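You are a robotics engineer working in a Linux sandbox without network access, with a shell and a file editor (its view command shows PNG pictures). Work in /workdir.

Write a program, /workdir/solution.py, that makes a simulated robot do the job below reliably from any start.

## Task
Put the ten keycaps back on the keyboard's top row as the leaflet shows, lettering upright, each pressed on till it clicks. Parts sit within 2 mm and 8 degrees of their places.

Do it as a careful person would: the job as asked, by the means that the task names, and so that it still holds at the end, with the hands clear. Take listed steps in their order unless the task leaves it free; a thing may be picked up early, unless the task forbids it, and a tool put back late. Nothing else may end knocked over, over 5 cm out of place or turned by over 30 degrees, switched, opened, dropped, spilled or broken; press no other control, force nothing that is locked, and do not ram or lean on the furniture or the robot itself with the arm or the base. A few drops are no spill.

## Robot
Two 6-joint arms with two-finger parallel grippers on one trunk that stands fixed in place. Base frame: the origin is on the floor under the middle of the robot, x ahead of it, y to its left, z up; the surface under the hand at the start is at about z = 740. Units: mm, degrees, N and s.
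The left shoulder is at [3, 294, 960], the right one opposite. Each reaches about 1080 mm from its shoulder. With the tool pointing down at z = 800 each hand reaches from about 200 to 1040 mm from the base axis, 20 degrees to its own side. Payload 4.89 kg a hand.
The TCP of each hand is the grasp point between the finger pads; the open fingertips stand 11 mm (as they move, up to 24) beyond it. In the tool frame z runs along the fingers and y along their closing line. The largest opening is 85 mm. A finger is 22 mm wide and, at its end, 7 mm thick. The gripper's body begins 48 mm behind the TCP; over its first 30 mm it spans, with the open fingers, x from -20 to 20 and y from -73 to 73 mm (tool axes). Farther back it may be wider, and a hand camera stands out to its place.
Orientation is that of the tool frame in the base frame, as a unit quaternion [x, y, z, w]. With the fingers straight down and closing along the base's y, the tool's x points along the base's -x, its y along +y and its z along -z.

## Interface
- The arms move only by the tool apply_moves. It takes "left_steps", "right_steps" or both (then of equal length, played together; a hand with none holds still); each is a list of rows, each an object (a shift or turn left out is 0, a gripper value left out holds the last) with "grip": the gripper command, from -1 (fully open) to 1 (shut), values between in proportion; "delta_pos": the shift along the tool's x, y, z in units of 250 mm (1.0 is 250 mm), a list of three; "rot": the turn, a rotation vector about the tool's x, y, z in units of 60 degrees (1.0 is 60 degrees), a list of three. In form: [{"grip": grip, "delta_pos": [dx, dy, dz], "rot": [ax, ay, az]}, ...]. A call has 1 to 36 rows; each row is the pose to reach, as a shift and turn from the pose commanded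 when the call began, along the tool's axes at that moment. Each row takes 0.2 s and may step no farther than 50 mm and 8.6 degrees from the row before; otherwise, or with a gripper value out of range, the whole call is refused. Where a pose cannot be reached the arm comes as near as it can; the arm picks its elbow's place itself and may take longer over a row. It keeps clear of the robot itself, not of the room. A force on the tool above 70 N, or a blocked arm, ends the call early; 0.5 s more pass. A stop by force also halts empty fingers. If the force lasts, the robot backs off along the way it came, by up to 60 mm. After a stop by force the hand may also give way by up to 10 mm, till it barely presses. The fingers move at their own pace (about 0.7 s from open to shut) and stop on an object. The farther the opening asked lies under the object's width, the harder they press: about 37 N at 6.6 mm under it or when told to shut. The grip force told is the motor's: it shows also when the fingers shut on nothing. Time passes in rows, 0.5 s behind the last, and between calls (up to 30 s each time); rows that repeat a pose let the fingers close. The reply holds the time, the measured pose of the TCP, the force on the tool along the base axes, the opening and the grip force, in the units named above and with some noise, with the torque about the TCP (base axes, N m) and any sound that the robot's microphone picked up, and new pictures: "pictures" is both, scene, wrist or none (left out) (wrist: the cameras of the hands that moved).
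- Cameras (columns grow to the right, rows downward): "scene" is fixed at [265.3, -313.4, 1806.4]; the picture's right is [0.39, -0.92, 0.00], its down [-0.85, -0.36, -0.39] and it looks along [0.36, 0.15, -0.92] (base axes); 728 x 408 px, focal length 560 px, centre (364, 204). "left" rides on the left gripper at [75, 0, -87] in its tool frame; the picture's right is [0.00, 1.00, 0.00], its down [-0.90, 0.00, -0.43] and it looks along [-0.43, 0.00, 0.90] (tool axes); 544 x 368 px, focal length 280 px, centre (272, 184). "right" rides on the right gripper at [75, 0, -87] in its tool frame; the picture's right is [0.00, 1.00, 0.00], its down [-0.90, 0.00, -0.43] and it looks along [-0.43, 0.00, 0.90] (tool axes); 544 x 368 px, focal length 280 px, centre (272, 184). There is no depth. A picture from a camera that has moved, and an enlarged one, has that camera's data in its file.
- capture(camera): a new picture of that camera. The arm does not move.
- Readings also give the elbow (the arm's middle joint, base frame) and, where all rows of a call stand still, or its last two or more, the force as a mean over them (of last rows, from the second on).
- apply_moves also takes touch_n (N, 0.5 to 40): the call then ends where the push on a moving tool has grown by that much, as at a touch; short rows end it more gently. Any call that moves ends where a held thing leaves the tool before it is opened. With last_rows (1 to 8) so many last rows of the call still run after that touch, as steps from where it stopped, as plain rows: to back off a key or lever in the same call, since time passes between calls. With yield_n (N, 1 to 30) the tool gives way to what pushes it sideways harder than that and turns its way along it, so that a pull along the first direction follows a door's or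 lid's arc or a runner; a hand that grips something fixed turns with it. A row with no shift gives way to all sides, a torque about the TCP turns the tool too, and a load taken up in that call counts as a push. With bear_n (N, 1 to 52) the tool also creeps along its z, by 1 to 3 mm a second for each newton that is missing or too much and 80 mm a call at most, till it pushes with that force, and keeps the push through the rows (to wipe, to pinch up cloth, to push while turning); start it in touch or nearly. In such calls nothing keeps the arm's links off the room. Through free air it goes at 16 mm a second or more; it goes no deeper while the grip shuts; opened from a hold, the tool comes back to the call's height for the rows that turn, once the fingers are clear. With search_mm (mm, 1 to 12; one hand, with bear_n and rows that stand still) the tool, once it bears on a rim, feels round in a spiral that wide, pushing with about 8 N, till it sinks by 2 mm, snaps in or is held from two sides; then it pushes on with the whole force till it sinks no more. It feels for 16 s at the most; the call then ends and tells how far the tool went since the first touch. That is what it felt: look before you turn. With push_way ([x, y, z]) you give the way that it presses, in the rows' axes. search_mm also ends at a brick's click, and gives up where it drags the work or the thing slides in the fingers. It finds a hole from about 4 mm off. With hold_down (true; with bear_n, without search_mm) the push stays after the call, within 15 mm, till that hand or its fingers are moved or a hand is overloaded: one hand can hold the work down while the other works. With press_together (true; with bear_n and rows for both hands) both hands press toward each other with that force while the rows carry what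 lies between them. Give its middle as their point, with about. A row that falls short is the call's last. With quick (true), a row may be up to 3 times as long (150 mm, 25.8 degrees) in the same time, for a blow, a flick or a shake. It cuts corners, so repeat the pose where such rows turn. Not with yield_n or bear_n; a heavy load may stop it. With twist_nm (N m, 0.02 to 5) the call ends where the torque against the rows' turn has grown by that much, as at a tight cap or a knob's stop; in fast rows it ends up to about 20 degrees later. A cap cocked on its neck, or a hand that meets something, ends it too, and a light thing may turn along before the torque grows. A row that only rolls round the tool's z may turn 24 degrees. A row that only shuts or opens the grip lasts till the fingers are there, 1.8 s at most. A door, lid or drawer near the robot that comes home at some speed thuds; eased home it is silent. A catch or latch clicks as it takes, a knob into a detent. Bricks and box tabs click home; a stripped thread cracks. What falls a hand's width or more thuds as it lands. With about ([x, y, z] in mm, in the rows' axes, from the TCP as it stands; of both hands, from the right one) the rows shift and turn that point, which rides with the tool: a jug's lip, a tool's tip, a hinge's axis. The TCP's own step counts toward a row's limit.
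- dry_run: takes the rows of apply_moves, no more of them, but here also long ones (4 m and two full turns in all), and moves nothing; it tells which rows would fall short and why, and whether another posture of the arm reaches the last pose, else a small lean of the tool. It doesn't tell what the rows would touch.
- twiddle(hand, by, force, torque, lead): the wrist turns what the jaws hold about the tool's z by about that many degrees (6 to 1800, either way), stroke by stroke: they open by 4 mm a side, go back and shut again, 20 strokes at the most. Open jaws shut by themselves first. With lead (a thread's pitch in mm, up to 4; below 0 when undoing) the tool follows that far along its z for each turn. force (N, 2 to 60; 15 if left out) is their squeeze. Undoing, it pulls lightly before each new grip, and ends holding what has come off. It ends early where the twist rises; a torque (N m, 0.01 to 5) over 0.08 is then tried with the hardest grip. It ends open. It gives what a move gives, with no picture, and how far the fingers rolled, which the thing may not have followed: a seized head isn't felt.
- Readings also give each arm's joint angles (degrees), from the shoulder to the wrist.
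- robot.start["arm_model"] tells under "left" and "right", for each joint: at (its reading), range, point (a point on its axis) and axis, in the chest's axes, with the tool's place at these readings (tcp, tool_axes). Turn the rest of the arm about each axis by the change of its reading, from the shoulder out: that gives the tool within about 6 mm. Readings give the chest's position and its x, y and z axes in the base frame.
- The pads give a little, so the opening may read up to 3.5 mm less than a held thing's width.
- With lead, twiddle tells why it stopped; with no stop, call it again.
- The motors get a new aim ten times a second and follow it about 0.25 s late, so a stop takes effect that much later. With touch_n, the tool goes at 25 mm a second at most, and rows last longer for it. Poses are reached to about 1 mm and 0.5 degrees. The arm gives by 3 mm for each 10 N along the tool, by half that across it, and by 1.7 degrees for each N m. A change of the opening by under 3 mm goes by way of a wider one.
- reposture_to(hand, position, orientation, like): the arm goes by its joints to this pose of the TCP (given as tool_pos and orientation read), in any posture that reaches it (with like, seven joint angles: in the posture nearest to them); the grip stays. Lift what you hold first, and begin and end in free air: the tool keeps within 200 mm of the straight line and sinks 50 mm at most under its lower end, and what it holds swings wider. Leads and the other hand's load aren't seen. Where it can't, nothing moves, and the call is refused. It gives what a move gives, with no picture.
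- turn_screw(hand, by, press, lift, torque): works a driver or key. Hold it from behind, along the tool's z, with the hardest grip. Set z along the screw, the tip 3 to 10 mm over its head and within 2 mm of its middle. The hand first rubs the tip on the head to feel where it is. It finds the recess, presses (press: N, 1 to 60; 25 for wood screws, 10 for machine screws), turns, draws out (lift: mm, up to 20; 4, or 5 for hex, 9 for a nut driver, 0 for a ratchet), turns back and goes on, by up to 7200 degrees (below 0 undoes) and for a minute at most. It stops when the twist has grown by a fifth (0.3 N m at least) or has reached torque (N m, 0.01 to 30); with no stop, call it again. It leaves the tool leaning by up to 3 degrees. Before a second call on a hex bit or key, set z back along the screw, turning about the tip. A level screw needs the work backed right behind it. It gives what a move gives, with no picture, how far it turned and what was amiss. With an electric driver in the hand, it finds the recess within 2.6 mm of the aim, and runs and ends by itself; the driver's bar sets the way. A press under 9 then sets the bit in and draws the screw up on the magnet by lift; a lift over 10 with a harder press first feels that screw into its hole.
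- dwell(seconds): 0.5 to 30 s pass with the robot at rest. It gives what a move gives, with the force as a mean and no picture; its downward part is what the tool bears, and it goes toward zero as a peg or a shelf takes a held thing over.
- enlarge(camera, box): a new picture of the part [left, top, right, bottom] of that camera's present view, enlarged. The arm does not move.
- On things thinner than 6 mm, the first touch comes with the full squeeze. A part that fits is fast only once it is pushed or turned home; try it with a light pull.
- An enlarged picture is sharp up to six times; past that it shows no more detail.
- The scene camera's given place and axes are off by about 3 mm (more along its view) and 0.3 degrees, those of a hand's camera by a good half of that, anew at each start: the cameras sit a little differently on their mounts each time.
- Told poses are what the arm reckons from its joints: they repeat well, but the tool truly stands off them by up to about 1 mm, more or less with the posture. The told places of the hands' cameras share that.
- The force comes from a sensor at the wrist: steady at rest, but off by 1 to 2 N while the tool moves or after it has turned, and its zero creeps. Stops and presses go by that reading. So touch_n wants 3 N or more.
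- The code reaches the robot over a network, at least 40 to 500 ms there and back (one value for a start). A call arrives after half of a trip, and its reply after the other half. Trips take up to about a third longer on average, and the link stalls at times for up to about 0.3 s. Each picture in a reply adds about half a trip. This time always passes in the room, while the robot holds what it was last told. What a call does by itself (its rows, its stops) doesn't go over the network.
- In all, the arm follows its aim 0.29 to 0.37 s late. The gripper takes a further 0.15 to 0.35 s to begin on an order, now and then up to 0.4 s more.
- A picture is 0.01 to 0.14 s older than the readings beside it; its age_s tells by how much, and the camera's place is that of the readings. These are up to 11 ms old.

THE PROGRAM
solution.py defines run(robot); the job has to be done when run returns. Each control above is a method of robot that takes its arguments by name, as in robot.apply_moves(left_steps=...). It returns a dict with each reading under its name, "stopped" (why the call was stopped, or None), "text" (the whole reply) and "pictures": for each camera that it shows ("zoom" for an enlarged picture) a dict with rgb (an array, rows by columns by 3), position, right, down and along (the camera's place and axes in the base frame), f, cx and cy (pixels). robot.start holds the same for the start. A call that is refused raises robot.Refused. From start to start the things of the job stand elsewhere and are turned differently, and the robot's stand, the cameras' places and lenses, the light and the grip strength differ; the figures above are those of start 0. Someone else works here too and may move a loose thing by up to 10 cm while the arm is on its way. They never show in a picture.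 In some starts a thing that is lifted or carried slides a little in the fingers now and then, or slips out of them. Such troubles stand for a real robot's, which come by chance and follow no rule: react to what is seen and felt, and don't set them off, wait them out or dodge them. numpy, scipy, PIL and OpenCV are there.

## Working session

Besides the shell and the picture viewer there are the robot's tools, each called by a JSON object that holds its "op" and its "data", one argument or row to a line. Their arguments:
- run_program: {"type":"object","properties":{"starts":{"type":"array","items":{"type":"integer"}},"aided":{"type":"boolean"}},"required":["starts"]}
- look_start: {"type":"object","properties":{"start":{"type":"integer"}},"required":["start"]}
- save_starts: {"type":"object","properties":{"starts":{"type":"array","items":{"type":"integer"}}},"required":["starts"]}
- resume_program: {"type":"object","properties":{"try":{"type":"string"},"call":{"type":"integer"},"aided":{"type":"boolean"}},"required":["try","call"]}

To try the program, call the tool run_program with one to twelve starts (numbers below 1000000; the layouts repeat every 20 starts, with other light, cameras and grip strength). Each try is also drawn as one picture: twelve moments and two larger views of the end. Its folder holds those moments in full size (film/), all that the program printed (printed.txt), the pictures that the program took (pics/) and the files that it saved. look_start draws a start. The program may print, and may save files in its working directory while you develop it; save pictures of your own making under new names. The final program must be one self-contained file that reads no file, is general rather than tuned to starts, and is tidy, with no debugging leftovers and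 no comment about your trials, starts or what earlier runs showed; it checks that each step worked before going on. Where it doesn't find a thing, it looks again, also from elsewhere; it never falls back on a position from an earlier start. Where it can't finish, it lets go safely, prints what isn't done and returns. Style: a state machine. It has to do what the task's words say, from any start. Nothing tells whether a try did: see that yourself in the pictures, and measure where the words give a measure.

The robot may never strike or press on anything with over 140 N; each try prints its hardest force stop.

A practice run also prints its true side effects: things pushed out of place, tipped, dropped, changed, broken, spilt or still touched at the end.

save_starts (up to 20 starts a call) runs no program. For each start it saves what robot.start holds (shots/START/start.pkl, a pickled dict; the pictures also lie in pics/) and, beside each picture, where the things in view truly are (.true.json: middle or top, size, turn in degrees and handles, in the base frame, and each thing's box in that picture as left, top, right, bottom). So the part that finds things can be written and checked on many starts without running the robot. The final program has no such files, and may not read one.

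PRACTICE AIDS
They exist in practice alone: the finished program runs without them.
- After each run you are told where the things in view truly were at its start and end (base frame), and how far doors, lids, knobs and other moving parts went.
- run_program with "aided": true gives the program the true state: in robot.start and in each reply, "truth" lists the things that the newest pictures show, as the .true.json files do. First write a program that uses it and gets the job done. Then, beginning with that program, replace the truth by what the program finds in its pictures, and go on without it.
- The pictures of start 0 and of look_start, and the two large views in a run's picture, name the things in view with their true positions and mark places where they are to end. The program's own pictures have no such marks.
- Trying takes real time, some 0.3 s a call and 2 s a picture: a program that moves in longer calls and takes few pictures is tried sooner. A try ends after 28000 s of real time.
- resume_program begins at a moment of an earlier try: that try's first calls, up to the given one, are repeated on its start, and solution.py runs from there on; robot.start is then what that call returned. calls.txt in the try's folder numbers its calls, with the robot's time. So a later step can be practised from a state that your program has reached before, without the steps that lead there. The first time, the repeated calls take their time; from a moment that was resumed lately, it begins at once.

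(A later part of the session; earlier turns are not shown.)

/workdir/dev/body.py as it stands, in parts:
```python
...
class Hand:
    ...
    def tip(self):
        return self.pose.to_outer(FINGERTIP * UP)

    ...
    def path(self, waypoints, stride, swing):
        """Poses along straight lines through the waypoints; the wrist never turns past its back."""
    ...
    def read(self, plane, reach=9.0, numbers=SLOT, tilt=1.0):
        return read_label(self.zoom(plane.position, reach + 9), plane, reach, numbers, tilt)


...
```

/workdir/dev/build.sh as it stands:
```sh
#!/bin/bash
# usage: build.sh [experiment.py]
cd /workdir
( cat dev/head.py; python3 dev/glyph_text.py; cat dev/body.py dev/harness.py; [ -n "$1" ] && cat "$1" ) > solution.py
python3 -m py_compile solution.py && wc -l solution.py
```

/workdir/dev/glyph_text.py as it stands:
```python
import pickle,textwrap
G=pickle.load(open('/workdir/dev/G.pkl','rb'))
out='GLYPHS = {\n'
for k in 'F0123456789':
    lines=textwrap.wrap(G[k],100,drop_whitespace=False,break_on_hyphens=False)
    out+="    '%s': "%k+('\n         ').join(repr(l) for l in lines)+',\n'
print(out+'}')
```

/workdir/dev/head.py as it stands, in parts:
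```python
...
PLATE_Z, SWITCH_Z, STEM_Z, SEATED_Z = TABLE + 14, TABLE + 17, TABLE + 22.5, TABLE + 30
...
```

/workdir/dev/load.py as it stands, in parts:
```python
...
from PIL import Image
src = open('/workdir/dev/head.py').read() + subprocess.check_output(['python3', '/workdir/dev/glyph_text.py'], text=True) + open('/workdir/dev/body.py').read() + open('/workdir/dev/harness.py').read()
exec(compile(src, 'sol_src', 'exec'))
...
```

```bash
            self.travel(Pose(at_height(place - rotation @ hand.mount.position, place[2] + 80), rotation))
            plane = level(place - 10 * UP, 0)
        cap = self.identify(plane, 15.0, set(SLOT) - self.seated)
        print('DEV   cap', cap and (cap.number, cap.pose.position.round(1), round(cap.pose.yaw, 1), round(cap.pose.tilt, 1), round(cap.match, 3), cap.size[1], expected.pose.offset_to(cap.pose).round(1)))
        if cap is None:
            return self.lose_cap(place) if expected.number else self.dismiss(expected)
        if cap.number not in (None, self.number):
            self.loose[cap.number] = cap
            return self.lose_cap(self.last_seen.get(self.number, place))
        self.loose[self.number] = cap
        if cap.number and self.in_place(cap, self.slot(self.number)) and self.presses < 2:
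            self.target = level(at_height(cap.pose.position, SEATED_Z), self.row.yaw)
            return State.PRESS
        if cap.number != expected.number or self.on_bench(cap) != self.on_bench(expected):
            return State.CHOOSE
        return State.GRASP if self.plan_grasp(cap) else State.CHOOSE

    def grasp(self):
        """Feels down around the cap, grips it and tries whether it comes up freely."""
        hand, cap, plan = self.hand, self.loose[self.number], self.plan
        if abs(hand.gap - plan.opening) > 1:
            hand.set_gap(plan.opening)
        self.travel(plan.pose.at_height(max(hand.pose.position[2], WORK_Z)))
        over = plan.pose.shifted((cap.size[2] + 2) * UP)
        hand.go(over, within=0.5, stride=5.0, touch_n=6)
        if hand.feel(plan.pose.position - over.position, 4):
            hand.follow([hand.pose.shifted(1.2 * UP)])
        depth = cap.corners()[:, 2].max() - hand.pose.to_outer((FINGER_HALF, 0, FINGERTIP))[2]
        print('DEV   depth', round(depth, 1), 'tip', hand.tip.round(1), round(hand.pose.yaw), round(180 - hand.pose.tilt), hand.reply[f'{hand.side}_wrist_force'])
        if depth >= LEAST_GRIP_DEPTH:
            hand.set_gap(HOLD)
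            print('DEV   gap', hand.gap, hand.reply[f'{hand.side}_grasp_force'], hand.reply[f'{hand.side}_wrist_force'])
        held = replace(cap, pose=hand.pose.inverse() @ cap.pose)
        if not hand.holds_cap or hand.feel(4 * UP, 5):
            self.let_go()
            self.misses[plan.crosswise] += 1
            return self.dismiss(cap) if cap.number is None and sum(self.misses.values()) >= 3 else State.CHOOSE
        del self.loose[self.number]
        self.held, self.pushes, self.presses = held, 0, 0
        self.misses.clear()
        if self.on_bench(cap):
            return State.ROLL
        square = cap.number and not plan.crosswise and held.pose.tilt > 170 and depth >= 5
        return State.CARRY if square and self.number in hand.slots else State.SET_DOWN

    def carry(self):
        """Brings the cap over its stem, and finds its place from a seated cap that it doesn't hide."""
        hand, slot = self.hand, self.slot(self.number)
        self.skim(slot @ self.held.pose.inverse())
        if not self.measure_held():
            return State.SET_DOWN
        toward_camera = self.row.rotation[:, 0] @ hand.pose.rotation[:, 0]
        steps = {n: SLOT[n] - SLOT[self.number] for n in self.seated}
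        reference = min((n for n in steps if not -35 < steps[n] * toward_camera < 0), key=lambda n: abs(steps[n]))
        self.target = slot
        if abs(steps[reference]) < 60:
            neighbour = hand.read(self.slot(reference), 6.0, [reference])
            if neighbour is None or not self.slot(reference).near(neighbour.pose, 8, 8):
                self.row_in_doubt = True
                return State.SET_DOWN
            print('DEV   neighbour', reference, self.slot(reference).offset_to(neighbour.pose).round(2))
            self.target = slot.shifted(neighbour.pose.position - self.slot(reference).position)
        return State.SEAT

    def seat(self):
        """Lines the cap up over its stem and pushes till it clicks."""
        hand = self.hand
        over = self.target.shifted((CAP_HEIGHT + 3) * UP)
        hand.go(over @ self.held.pose.inverse(), stride=5.0)
        if not self.measure_held():
            return State.SET_DOWN
        hand.go(over @ self.held.pose.inverse(), within=0.3)
        # Fingers that overhang a seated cap would wedge on it: they only leave the cap on its stem.
        overhang = any(abs(SLOT[n] - SLOT[self.number] - self.target.to_inner(hand.tip)[0]) < 21 for n in self.seated)
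        hand.clicked = False
        hand.feel(-(CAP_HEIGHT + (0.5 if overhang else 12)) * UP, 10)
        print('DEV   pushed', self.target.offset_to(hand.pose @ self.held.pose).round(2), hand.clicked, overhang)
        self.home = hand.clicked
        self.pushes += 1
        if self.home or overhang or not hand.holds_cap or self.pushes >= 3:
            self.let_go()
            return State.VERIFY
        return State.CARRY

    def verify(self):
        """Looks whether the cap stands on its stem."""
        cap = self.hand.read(self.target, 9.0, [self.number], tilt=6.0)
        if cap is None:
            return self.lose_cap(self.target.position)
        print('DEV   verify', self.target.offset_to(cap.pose).round(2), self.home)
        self.loose[self.number] = cap
        if not self.in_place(cap, self.target):
            return State.CHOOSE
        if not self.home:
            return State.PRESS if self.presses < 2 else State.CHOOSE
        del self.loose[self.number]
        self.seated.add(self.number)
        print(f'F{self.number} is seated.')
        return State.CHOOSE

    def press(self):
        """Presses a cap that stands on its stem home with the shut fingertips."""
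        hand = self.hand
        self.presses += 1
        over = fingertips_at(self.target.position + 9 * UP, downward(self.row.yaw + 90))
        self.travel(over.at_height(WORK_Z))
        hand.set_gap(SHUT)
        hand.go(over, within=0.5, stride=5.0, touch_n=6)
        hand.clicked = False
        hand.feel(-19 * UP, 10)
        self.home = hand.clicked or hand.tip[2] < SEATED_Z - 2.5
        print('DEV   pressed', hand.tip.round(2), hand.clicked)
        hand.rise()
        hand.set_gap(READY)
        return State.VERIFY

    def set_down(self):
        """Lays the held cap on a free spot that both hands reach, for a new grip."""
        hand = self.hand
        self.bench = self.free_spot()
        self.skim(Pose(self.bench, downward(90 if hand.pose.yaw > 0 else -90)))
        hand.feel(-40 * UP, 4)
        pose = hand.pose @ self.held.pose
        self.loose[self.number] = replace(self.held, pose=level(at_height(pose.position, TABLE + self.held.size[2]), pose.yaw))
        self.let_go()
        return State.CHOOSE

    def roll(self):
        """Turns the held cap onto its next face and lays it down again."""
        hand = self.hand
        place = at_height(self.bench, TABLE + 18)
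        hand.go(hand.pose.shifted((place[2] - hand.tip[2]) * UP), stride=10.0)
        hand.go(*(fingertips_at(place, downward(90, lean)) for lean in np.linspace(ROLL_FROM, ROLL_TO, 13)), stride=10.0)
        hand.feel(-16 * UP, 4)
        print('DEV   rolled', hand.tip.round(1), hand.gap)
        self.loose[self.number] = replace(self.held, pose=level(at_height(hand.tip, TABLE + self.held.size[2]), 0))
        self.let_go()
        hand.go(Pose(at_height(hand.tip, WORK_Z), downward(90)))
        return State.CHOOSE

    def recover(self):
        """Backs away upward after a stop, and goes on from what the hand still holds."""
        hand = self.hand
        place = hand.tip
        hand.go(hand.pose.shifted(10 * UP), stride=5.0)
        if self.held and hand.holds_cap:
            return State.SET_DOWN
        hand.rise()
        hand.set_gap(READY)
        if self.held:
            print(f'F{self.number} has slipped out of the fingers.')
            self.held = None
            hand.look()  # DEV
            self.lose_cap(place)
        return State.CHOOSE if self.map else State.FIND_ROW

    def inspect(self):
        """Reads the whole row; caps that don't sit as they should are taken up again."""
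        found = {}
        for first in (1, 5, 9):
            if self.go_over(at_height(self.slot(first + 1).position, WORK_Z + 30)):
                found.update({n: self.hand.read(self.slot(n), 9.0, [n], tilt=3.0) for n in range(first, first + 4) if n in self.seated})
        if not all(found.get(n) and self.slot(n).near(found[n].pose, 7, 8) for n in FIXED):
            self.row_in_doubt = True
            return State.FIND_ROW
        self.row_in_doubt = False
        drift = np.median([cap.pose.position - self.slot(n).position for n, cap in found.items() if cap], axis=0)
        self.row = self.row.shifted(at_height(drift, 0))
        print('DEV   drift', drift.round(2))
        for number in self.seated - set(FIXED):
            cap, slot = found.get(number), self.slot(number)
            print('DEV   inspect', number, cap and slot.offset_to(cap.pose).round(1))
            if not (cap and self.in_place(cap, slot) and cap.pose.position[2] < SEATED_Z + drift[2] + 2):
                self.seated.remove(number)
                self.loose[number] = cap or Cap(number, slot)
        missing = set(WANTED) - self.seated
        if any(self.attempts[n] < ATTEMPTS for n in missing):
            return State.CHOOSE
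        if missing and not self.retried:
            self.retried, self.dismissed = True, []
            self.attempts.clear()
            return State.CHOOSE
        return State.FINISH

    def finish(self):
        for hand in sorted(self.hands, key=lambda hand: hand is not self.hand):
            self.park(hand)
        return State.DONE


def run(robot):
    Job(robot).run()
E
python3 - <<'E'
p='/workdir/dev/part3.py'; s=open(p).read()
a='''    def blobs(self):
        """Where the working hand's camera sees something that may be a cap."""
        view = self.hand.look()
'''
b='''    def blobs(self, view):
        """Where a view shows something that may be a cap."""
'''
assert a in s; open(p,'w').write(s.replace(a,b))
E
cat dev/part1.py dev/part2.py dev/part3.py > dev/body.py && rm dev/part?.py && dev/build.sh
```

```text
1232 solution.py
```

{"op": "run_program", "data": {
  "starts": [0,1]
}}

```text
start 0: the program ran to its end; ended at 674 s after 415 calls; force stops 0; side effects: none; picture: runs/018_start0/film.png
truly, at the start (base frame, mm): function one keycap middle [559.0, -124.0, 745.0], turned -163.0 degrees; function two keycap middle [487.0, -397.0, 745.0], turned 40.0 degrees; function three keycap middle [797.0, -360.0, 745.0], turned 147.0 degrees; function four keycap middle [800.0, -11.0, 745.0], turned -79.0 degrees; function five keycap middle [785.0, -319.0, 745.0], turned -109.0 degrees; function six keycap middle [872.0, 211.0, 745.0], turned 179.0 degrees; function seven keycap middle [709.0, 95.0, 745.0], turned -162.0 degrees; function eight keycap middle [657.0, -546.0, 745.0], turned -176.0 degrees; function nine keycap middle [858.0, -462.0, 745.0], turned 29.0 degrees; function ten keycap middle [821.0, 123.0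, 745.0], turned 125.0 degrees; grey keycap tray middle [665.0, -387.0, 744.0], turned -90.0 degrees; black keycap tray middle [635.0, 199.0, 744.0], turned -91.0 degrees; metal keyboard middle [680.0, -115.0, 755.0], turned -90.0 degrees; latte mug middle [990.0, -525.0, 807.0], turned -60.0 degrees; leaflet middle [931.0, -131.0, 873.0], turned -90.0 degrees
truly, at the end (base frame, mm): function one keycap middle [732.0, -20.0, 765.0], turned -90.0 degrees; function two keycap middle [732.0, -39.0, 765.0], turned -90.0 degrees; function three keycap middle [732.0, -58.0, 765.0], turned -90.0 degrees; function four keycap middle [732.0, -77.0, 765.0], turned -90.0 degrees; function five keycap middle [732.0, -106.0, 765.0], turned -90.0 degrees; function six keycap middle [732.0, -125.0, 765.0], turned -90.0 degrees; function seven keycap middle [732.0, -144.0, 765.0], turned -90.0 degrees; function eight keycap middle [732.0, -163.0, 765.0], turned -90.0 degrees; function nine keycap middle [732.0, -191.0, 765.0], turned -90.0 degrees; function ten keycap middle [732.0, -210.0, 765.0], turned -90.0 degrees; grey keycap tray middle [665.0, -387.0, 744.0], turned -90.0 degrees; black keycap tray middle [635.0, 199.0, 744.0], turned -91.0 degrees; metal keyboard middle [679.0, -115.0, 755.0], turned -90.0 degrees
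61 15.46] [ 0.003  0.001 -1.   ] -0.1 0.997
DEV   neighbour 4 [ 0.81 -1.37 -0.18  0.13  0.01 -0.23]
DEV SEAT 2 right t None call 362
DEV   held [-2.77 -0.65 15.16] [ 0.003  0.004 -1.   ] -0.1 0.997
DEV    right 607.6 [732.1 -35.7 785.2] [0.7, 0.0, 0.7] 17.3 stopped in row 20 (right hand): the force on the tool changed by as much as was asked; the commanded pose now lies on the row's line, as far along as the tool got snap
DEV   pushed [-0.5  -0.19  0.19  0.35  0.24 -0.2 ] True False
DEV VERIFY 2 right t 610.8 call 370
DEV   verify [-0.36 -0.58 -0.12 -0.03 -0.08 -0.15] True
F2 is seated.
DEV CHOOSE 2 right t None call 371
DEV   grasps [(17, 0, 0.2), (17, 0, 1.0), (17, 0, 2.6), (107, 0, 2.9), (-73, 0, 3.6), (107, 0, 3.7)]
DEV APPROACH 1 right t None call 372
DEV   cap (1, array([ 558.4, -122.8,  749.2]), -162.9, 0.7, 0.998, 18.0, array([ 0.9, -0.2, -0.4,  0.3,  0.5,  0.2]))
DEV   grasps [(17, 0, 0.1), (17, 0, 0.9), (17, 0, 2.5), (107, 0, 3.1), (-73, 0, 3.8), (107, 0, 3.9)]
DEV GRASP 1 right t None call 375
DEV   depth 8.2 tip [ 562.4 -121.9  741.1] 17 0 [-0.1, -0.3, 0.1]
DEV   gap 17.3 37.0 [0.4, -0.4, 0.0]
DEV CARRY 1 right t 629.3 call 381
DEV   skim [26, 34, 42, 42, 42, 42, 42, 42, 42, 42, 42, 42, 42, 42, 42, 42]
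DEV   held [ 2.79  0.22 16.4 ] [ 0.009 -0.007 -1.   ] 179.7 0.997
DEV   neighbour 2 [-0.47 -1.55 -0.16 -0.15  0.37 -0.17]
DEV SEAT 1 right t None call 385
DEV   held [ 2.85  0.11 16.27] [ 0.011 -0.004 -1.   ] 179.8 0.997
DEV    right 645.5 [731.8 -15.1 786.1] [-0.3, -0.2, 1.9] 17.3 stopped in row 20 (right hand): the force on the tool changed by as much as was asked; the commanded pose now lies on the row's line, as far along as the tool got snap
DEV   pushed [-0.4  -0.07  0.02 -0.57 -0.02 -0.31] True False
DEV VERIFY 1 right t 648.6 call 393
DEV   verify [-0.09 -0.24  0.02 -0.28  0.48 -0.23] True
F1 is seated.
DEV CHOOSE 1 right t None call 394
DEV INSPECT 1 right t None call 394
DEV   drift [-1.18  0.11  0.27]
DEV   inspect 1 [-0.   0.2  0.7 -0.8  0.5 -0.2]
DEV   inspect 2 [-0.   0.6 -0.  -0.1  0.  -0.3]
DEV   inspect 3 [ 0.   0.5  0.4 -0.2 -0.1 -0.2]
DEV   inspect 4 [ 0.2  0.7  0.  -0.1 -0.4 -0.4]
DEV   inspect 5 [ 0.3 -0.2  0.4 -0.5  0.4  0. ]
DEV   inspect 6 [ 0.2 -0.3  0.5 -0.5 -0.1 -0. ]
DEV   inspect 7 [ 0.2 -0.1  0.2 -0.4 -0.1 -0. ]
DEV   inspect 8 [ 0.3  0.  -0.1  0.  -0.1  0.1]
DEV   inspect 9 [-0.1 -0.4  0.5 -0.5  0.3  0.1]
DEV   inspect 10 [-0.1 -0.   0.2  0.3  0.6  0.3]
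DEV FINISH 1 right t None call 414
All ten keycaps are seated.

start 1: the program ran to its end; ended at 560 s after 380 calls; force stops 0; side effects: none; picture: runs/018_start1/film.png
truly, at the start (base frame, mm): function one keycap middle [398.0, 45.0, 745.0], turned 32.0 degrees; function two keycap middle [469.0, 6.0, 745.0], turned -45.0 degrees; function three keycap middle [367.0, 3.0, 745.0], turned -3.0 degrees; function four keycap middle [697.0, -25.0, 745.0], turned 74.0 degrees; function five keycap middle [681.0, -254.0, 745.0], turned -34.0 degrees; function six keycap middle [509.0, 414.0, 749.0], turned -116.0 degrees; function seven keycap middle [477.0, 156.0, 745.0], turned 7.0 degrees; function eight keycap middle [601.0, -209.0, 749.0], turned -115.0 degrees; function nine keycap middle [698.0, 77.0, 745.0], turned 152.0 degrees; function ten keycap middle [742.0, 272.0, 745.0], turned -80.0 degrees; black keycap tray middle [574.0, 356.0, 744.0], turned -86.0 degrees; grey keycap tray middle [542.0, -237.0, 744.0], turned -99.0 degrees; metal keyboard middle [580.0, 35.0, 755.0], turned -90.0 degrees; leaflet middle [859.0, 19.0, 873.0], turned -87.0 degrees; calculator middle [870.0, 455.0, 750.0], turned -78.0 degrees
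truly, at the end (base frame, mm): function four keycap middle [633.0, 73.0, 765.0], turned -90.0 degrees; function five keycap middle [633.0, 45.0, 765.0], turned -90.0 degrees; function six keycap middle [633.0, 25.0, 765.0], turned -90.0 degrees; function seven keycap middle [633.0, 6.0, 765.0], turned -90.0 degrees; function eight keycap middle [633.0, -13.0, 765.0], turned -90.0 degrees; function nine keycap middle [633.0, -41.0, 765.0], turned -90.0 degrees; function ten keycap middle [633.0, -60.0, 765.0], turned -90.0 degrees; grey keycap tray middle [542.0, -237.0, 744.0], turned -99.0 degrees; black keycap tray middle [574.0, 356.0, 744.0], turned -86.0 degrees
.65] [ 0.006 -0.006 -1.   ] -0.1 0.997
DEV   neighbour 4 [ 0.75 -0.22 -0.16  0.09 -0.62 -0.27]
DEV SEAT 2 right t None call 328
DEV   held [-2.57  0.34 15.78] [ 0.005 -0.006 -1.   ] -0.1 0.996
DEV    right 495.6 [632.9 113.7 785.5] [-0.1, 0.1, -0.2] 17.7 stopped in row 20 (right hand): the force on the tool changed by as much as was asked; the commanded pose now lies on the row's line, as far along as the tool got snap
DEV   pushed [-0.7  -0.   -0.14  0.11  0.09  0.06] True False
DEV VERIFY 2 right t 498.6 call 334
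DEV   verify [-0.41  0.2  -0.44  0.07 -0.75 -0.  ] True
F2 is seated.
DEV CHOOSE 2 right t None call 335
DEV   grasps [(33, 0, 0.3), (33, 0, 1.1), (-57, 0, 2.7), (123, 0, 2.9), (-57, 0, 3.5), (123, 0, 3.7)]
DEV APPROACH 1 left t None call 337
DEV   cap (1, array([399.2,  45.5, 749.4]), 32.5, 0.8, 0.998, 18.0, array([-0.3,  0.3, -0.1, -0.7, -0.7, -0. ]))
DEV   grasps [(33, 0, 0.1), (33, 0, 0.9), (33, 0, 2.5), (123, 0, 3.2), (-57, 0, 3.8), (123, 0, 4.0)]
DEV GRASP 1 left t None call 340
DEV   depth 8.5 tip [395.7  43.1 741.1] 33 0 [-0.5, -0.1, -0.3]
DEV   gap 17.3 20.7 [0.1, 0.1, -0.4]
DEV CARRY 1 left t 519.1 call 346
DEV   skim [21, 21, 21, 21, 21, 21, 26, 34, 42, 42, 42, 42, 42, 42, 42, 42, 42, 42, 42, 42, 42, 42]
DEV   held [-3.98  0.47 14.97] [ 0.008 -0.004 -1.   ] -0.1 0.995
DEV   neighbour 3 [ 1.    0.03  0.44  0.03 -0.23  0.05]
DEV SEAT 1 left t None call 351
DEV   held [-3.71  0.39 15.39] [ 0.01  0.   -1.  ] -0.1 0.996
DEV    left 536.5 [632.6 133.2 785.6] [-0.1, 0.5, 0.8] 17.3 stopped in row 19 (left hand): the force on the tool changed by as much as was asked; the commanded pose now lies on the row's line, as far along as the tool got snap
DEV   pushed [-0.26 -0.4  -0.26  0.06 -0.17  0.02] True False
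DEV VERIFY 1 left t 539.6 call 359
DEV   verify [ 0.26 -0.11 -0.5   0.02 -0.69  0.04] True
F1 is seated.
DEV CHOOSE 1 left t None call 360
DEV INSPECT 1 left t None call 360
DEV   drift [ 0.09 -0.36  0.48]
DEV   inspect 1 [-0.  -0.1  0.9 -1.   0.5  0.2]
DEV   inspect 2 [-0.   0.4 -0.2 -0.1 -0.   0.1]
DEV   inspect 3 [ 0.   0.   0.5 -0.3 -0.  -0. ]
DEV   inspect 4 [ 0.3  0.2  0.2 -0.4 -0.3 -0.4]
DEV   inspect 5 [ 0.2  0.   1.  -0.5  0.3  0.3]
DEV   inspect 6 [ 0.1 -0.1  1.  -0.6 -0.1 -0.4]
DEV   inspect 7 [ 0.   0.   0.8 -0.5 -0.3  0.1]
DEV   inspect 8 [ 0.2  0.3  0.3  0.  -0.2  0.3]
DEV   inspect 9 [-0.4 -0.2  0.4 -0.1  0.3  0.4]
DEV   inspect 10 [-0.5 -0.   0.1  0.7  0.6  0.3]
DEV FINISH 1 right t None call 379
All ten keycaps are seated.
```

```bash
cd /workdir && cat > dev/log.sh <<'E'
#!/bin/bash
sed 's/np.float64//g; s/array//g; s/stopped in row \([0-9]*\) ([a-z]* hand): the force on the tool changed.*tool got/TOUCH\1/; s/; the commanded pose is now the measured one//; s/^DEV //' /workdir/runs/$1*/printed.txt | cut -c1-${2:-170}
E
cat > dev/sum.py <<'E'
"""One line for each run: the states that are out of the ordinary."""
import sys,glob,re
from collections import Counter
for pre in sys.argv[1:]:
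  for d in sorted(glob.glob(f'/workdir/runs/{pre}*'), key=lambda d:(d.split('/')[-1][:3], int(d.split('start')[-1].split('_')[0]))):
    L=open(d+'/printed.txt').read().splitlines()
    st=[m.groups() for l in L if (m:=re.match(r'DEV ([A-Z_]+) (\w+) (\w+) t',l))]
    odd=' '.join(f'{s}{n}' for s,n,h in st if s in('SEARCH','PRESS','SET_DOWN','ROLL','RECOVER'))
    c=Counter(s for s,n,h in st)
    print(d.split('/')[-1], 'grasps',c['GRASP'],'seats',c['SEAT'],'insp',c['INSPECT'],'|',odd,'|',L[-1][:60])
    for l in L:
        if not l.startswith('DEV') and 'seated.' not in l: print('      ',l[:150])
E
python3 dev/sum.py 018; dev/log.sh 018_start0 | grep -E "pushed|held|depth|neighb|skim" | cut -c1-130 | head -50
```

```text
018_start0 grasps 13 seats 10 insp 1 | SET_DOWN10 PRESS10 SEARCH7 SET_DOWN4 | All ten keycaps are seated.
018_start1 grasps 11 seats 10 insp 1 | SEARCH6 | All ten keycaps are seated.
  depth 8.2 tip [823.9 120.7 742.1] -55 0 [0.4, 0.6, -0.4]
  skim [28, 21, 21, 21, 21, 21, 23, 23, 23, 23, 23, 23, 26, 34, 42, 42, 42, 42, 42, 42, 42, 34, 26, 21, 21, 21, 21, 21, 21, 21, 21
  depth 8.1 tip [ 491.8 -101.1  741.9] 90 0 [-0.4, 0.5, 0.0]
  skim [21, 21, 21, 21, 22, 22, 22, 22, 22, 22, 26, 34, 42, 42, 42, 42, 42, 42, 42, 42, 42, 42, 42, 42, 42, 42, 42, 42, 42, 42]
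  held [-1.81 -0.59 16.08] [-0.014  0.006 -1.   ] 0.4 0.995
  neighbour 12 [-0.34 -0.6   0.5   0.02  0.05  0.3 ]
  held [-2.06 -0.4  15.98] [-0.013  0.008 -1.   ] 0.4 0.995
  pushed [ 0.02  0.57  2.75  0.21 -0.08  0.05] False True
  depth 7.9 tip [ 854.  -462.2  741.6] 30 0 [-0.3, -0.7, -0.3]
  skim [22, 22, 22, 22, 22, 22, 22, 22, 22, 22, 22, 22, 22, 22, 22, 22, 22, 22, 22, 22, 22, 27, 35, 43, 43, 43, 43, 43, 43, 43, 43
  held [-2.88 -0.47 16.12] [-0.004 -0.005 -1.   ] -0.1 0.996
  neighbour 11 [-0.12 -0.61  0.52  0.02 -0.1   0.21]
  held [-3.04 -0.59 16.06] [-0.006 -0.007 -1.   ] -0.1 0.996
  pushed [ 0.27 -0.06 -0.06  0.01  0.08  0.05] True False
  depth 8.5 tip [ 660.9 -545.6  740.8] 4 0 [0.0, 0.0, 0.1]
  skim [21, 21, 21, 21, 21, 21, 21, 21, 21, 21, 21, 21, 21, 21, 21, 26, 34, 42, 42, 42, 42, 42, 42, 42, 42, 42, 42, 42, 42, 42]
  held [ 3.38  0.27 15.68] [ 0.009 -0.014 -1.   ] 179.8 0.992
  neighbour 9 [-0.28 -0.68  0.39 -0.12  0.46 -0.15]
  held [ 3.65  0.06 15.46] [ 0.005 -0.004 -1.   ] 179.9 0.992
  pushed [ 0.04  0.05 -0.13 -0.07 -0.05  0.2 ] True False
  depth 8.2 tip [709.4  96.1 742. ] -72 0 [-0.6, 0.4, 0.0]
  depth 7.8 tip [661.8  89.2 741.7] 11 0 [-0.2, 0.5, 0.6]
  skim [26, 34, 42, 43, 43, 43, 43, 43, 43, 43, 43, 43, 43, 43, 43, 43, 43, 43, 43, 43]
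  held [ 4.17 -0.08 16.42] [ 0.018 -0.013 -1.   ] 179.8 0.997
  neighbour 8 [ 0.27  0.08  0.63 -0.21  0.52 -0.02]
  held [ 3.67 -0.05 16.15] [ 0.018 -0.017 -1.   ] 179.8 0.996
  pushed [-0.76 -0.37 -0.22 -0.14  0.06 -0.  ] True False
  depth 8.7 tip [876.5 211.2 741.2] 0 0 [0.5, 0.2, 0.7]
  skim [21, 21, 21, 21, 21, 21, 21, 21, 21, 21, 21, 21, 21, 21, 21, 21, 21, 21, 21, 21, 21, 25, 33, 41, 42, 42, 42, 42, 42, 42, 42
  held [ 3.58 -0.08 15.49] [ 0.016 -0.016 -1.   ] 179.9 0.997
  neighbour 7 [ 0.25  0.03  0.73 -0.12  0.4  -0.13]
  held [ 3.79  0.1  15.7 ] [ 0.016 -0.014 -1.   ] 179.9 0.998
  pushed [ 0.17 -0.11 -0.16  0.01 -0.23 -0.1 ] True False
  depth 7.4 tip [ 786.  -314.1  742.3] 71 0 [-0.1, 0.0, -0.3]
  skim [48, 40, 32, 24, 22, 22, 22, 27, 35, 43, 43, 43, 43, 43, 43, 43, 43, 43, 43, 43, 43, 43, 43, 43, 43, 43]
  held [ 4.23  0.05 16.72] [ 0.004 -0.014 -1.   ] 179.7 0.995
  neighbour 6 [-0.11 -0.7   0.42 -0.34  0.71 -0.11]
  held [ 4.18  0.15 16.77] [ 0.007 -0.013 -1.   ] 179.8 0.996
  pushed [-0.31 -0.08 -0.58 -0.    0.31 -0.01] True False
  depth 8.5 tip [800.8 -10.7 741.5] 10 0 [-0.5, -0.3, 0.2]
  skim [21, 26, 34, 42, 42, 42, 42, 42, 42, 42, 42, 42, 42, 42, 42, 42, 42, 34, 26, 21, 21, 21, 21, 21, 21]
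  depth 7.6 tip [ 489.7 -102.1  741.2] 0 0 [0.8, 0.2, 0.4]
  skim [22, 22, 22, 22, 27, 35, 43, 43, 43, 43, 43, 43, 43, 43, 43, 43, 43, 43]
  held [-3.58 -0.41 16.15] [ 0.001  0.002 -1.   ] -0.2 0.997
  neighbour 6 [ 0.81 -1.07  0.1   0.03 -0.29 -0.05]
  held [-3.3  -0.52 15.99] [ 0.001  0.003 -1.   ] -0.2 0.996
  pushed [-0.23 -0.13 -0.21 -0.07  0.19 -0.11] True False
  depth 7.3 tip [ 800.  -361.   741.9] -33 0 [-0.2, -0.7, 0.3]
  skim [44, 36, 28, 22, 22, 22, 22, 22, 22, 22, 22, 27, 35, 43, 43, 43, 43, 43, 43, 43, 43, 43, 43, 43, 43, 43, 43, 43, 43, 43, 43
  held [ 2.51 -0.   16.71] [ 0.007 -0.011 -1.   ] 179.7 0.996
```

View /workdir/runs/018_start0/film.png

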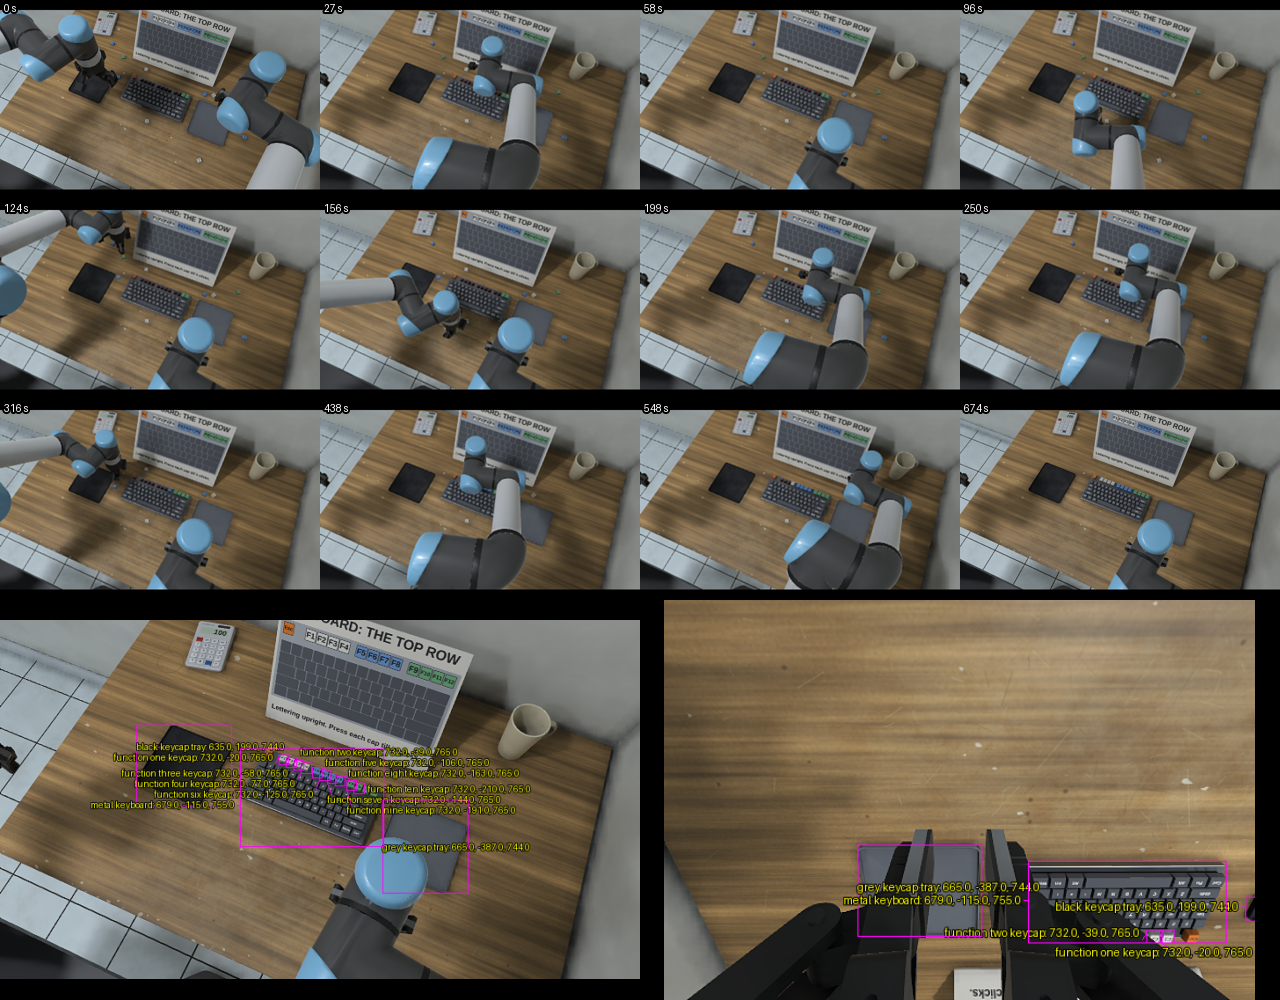

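```bash
cd /workdir && dev/log.sh 018_start0 | grep -A8 -E "^PRESS|^SEARCH" | head -40; dev/log.sh 018_start1 | grep -B8 -A6 -E "^SEARCH" | head -40; dev/log.sh 018_start0 | grep -B12 -E "^SET_DOWN 4"
```

```text
PRESS 10 right t None call 140
   right 216.8 [ 731.5 -209.9  794.5] [-0.5, 0.0, 0.9] 0.0 TOUCH15 snap
  pressed [ 731.64 -210.    770.3 ] True
VERIFY 10 right t 219.7 call 148
  verify [ 0.27  0.29 -0.44  0.23  0.67  0.27] True
F10 is seated.
CHOOSE 10 right t None call 149
  grasps [(29, 0, 0.2), (29, 0, 1.0), (29, 0, 2.6), (119, 0, 2.9), (-61, 0, 3.5), (119, 0, 3.7)]
APPROACH 9 right t None call 150
--
SEARCH 7 left t None call 209
  blob [709.  96. 750.] None
  blob [656.  90. 750.] (7, ([657.3,  88.9, 749.4]), -169, 0.998, 18.0)
CHOOSE 7 left t None call 214
  grasps [(11, 0, 1.0), (11, 0, 1.8), (-79, 0, 3.1), (11, 0, 3.4), (101, 0, 4.0), (-79, 0, 4.8)]
APPROACH 7 left t None call 215
  cap (7, ([657.6,  88.8, 749.3]), -169.0, 0.8, 0.998, 18.0, ([-0.3,  0.2, -0. ,  0.1,  1.8,  0. ]))
  grasps [(11, 0, 1.0), (11, 0, 1.8), (-79, 0, 3.0), (11, 0, 3.4), (101, 0, 3.9), (-79, 0, 4.7)]
GRASP 7 left t None call 218
   left 286.5 [510.4 418.5 773.5] [0.2, 0.0, 0.3] 22.4 TOUCH12 None
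  depth 3.3 tip [510.5 418.3 750.2] 64 0 [0.4, 0.2, -0.1]
  gap 10.4 0.1 [0.3, 0.3, -0.3]
CHOOSE 6 left t 292.2 call 206
  grasps [(-26, 0, 8.1), (-26, 0, 8.9), (-26, 0, 9.7), (-116, 0, 9.7), (64, 0, 10.3), (-116, 0, 10.5)]
APPROACH 6 left t None call 207
  cap None
CHOOSE 6 left t None call 209
SEARCH 6 left t None call 209
  blob [510. 415. 754.] None
  blob [537. 372. 750.] (6, ([536.7, 371.9, 753.5]), -115, 0.997, 18.0)
CHOOSE 6 left t None call 214
  grasps [(65, 0, 0.9), (65, 0, 1.7), (-115, 0, 1.8), (65, 0, 2.5), (-25, 0, 2.7), (-115, 0, 3.4)]
APPROACH 6 left t None call 215
  cap (6, ([537.3, 372.3, 753.1]), -114.9, 0.9, 0.998, 18.0, ([-0.5,  0.4, -0.4,  1.4,  0.4, -0. ]))
  pushed [-0.31 -0.08 -0.58 -0.    0.31 -0.01] True False
VERIFY 5 right t 450.6 call 282
  verify [ 0.   -0.24 -0.41 -0.19  0.34 -0.1 ] True
F5 is seated.
CHOOSE 5 right t None call 283
  grasps [(11, 0, 2.6), (11, 0, 3.4), (11, 0, 4.2), (101, 0, 15.6), (-79, 0, 16.4), (101, 0, 16.4)]
APPROACH 4 left t None call 285
  cap (4, ([800.5, -10.5, 749.9]), -79.4, 0.4, 0.998, 18.0, ([ 1.3,  1.4,  0.1,  0. , -0.1, -0.1]))
  grasps [(11, 0, 2.6), (11, 0, 3.4), (11, 0, 4.3), (101, 0, 19.1), (-79, 0, 19.8), (101, 0, 19.9)]
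GRASP 4 left t None call 288
  depth 8.5 tip [800.8 -10.7 741.5] 10 0 [-0.5, -0.3, 0.2]
  gap 17.3 36.5 [-0.2, -0.1, 0.0]
SET_DOWN 4 left t 471.3 call 293
```

```bash
cd /workdir && cat > dev/ed.py <<'E'
def edit(pairs, path='/workdir/dev/body.py'):
    s = open(path).read()
    for a, b in pairs:
        assert s.count(a) == 1, (s.count(a), a)
        s = s.replace(a, b)
    open(path, 'w').write(s)
E
python3 - <<'E'
import sys; sys.path.insert(0,'/workdir/dev')
from ed import edit
edit([("hand.tip[2] < SEATED_Z - 2.5","hand.tip[2] < SEATED_Z + 1.5"),
("aside = 4.0 *","aside = 5 *"),("for shift in (-8, -4, 0, 4, 8)]","for shift in (-8, -5, 0, 5, 8)]"),
("# it has clicked, or goes down as far as a seated cap does","# it has clicked, or stands as low as a seated cap after a press"),
])
E
dev/build.sh
```

```text
1232 solution.py
```

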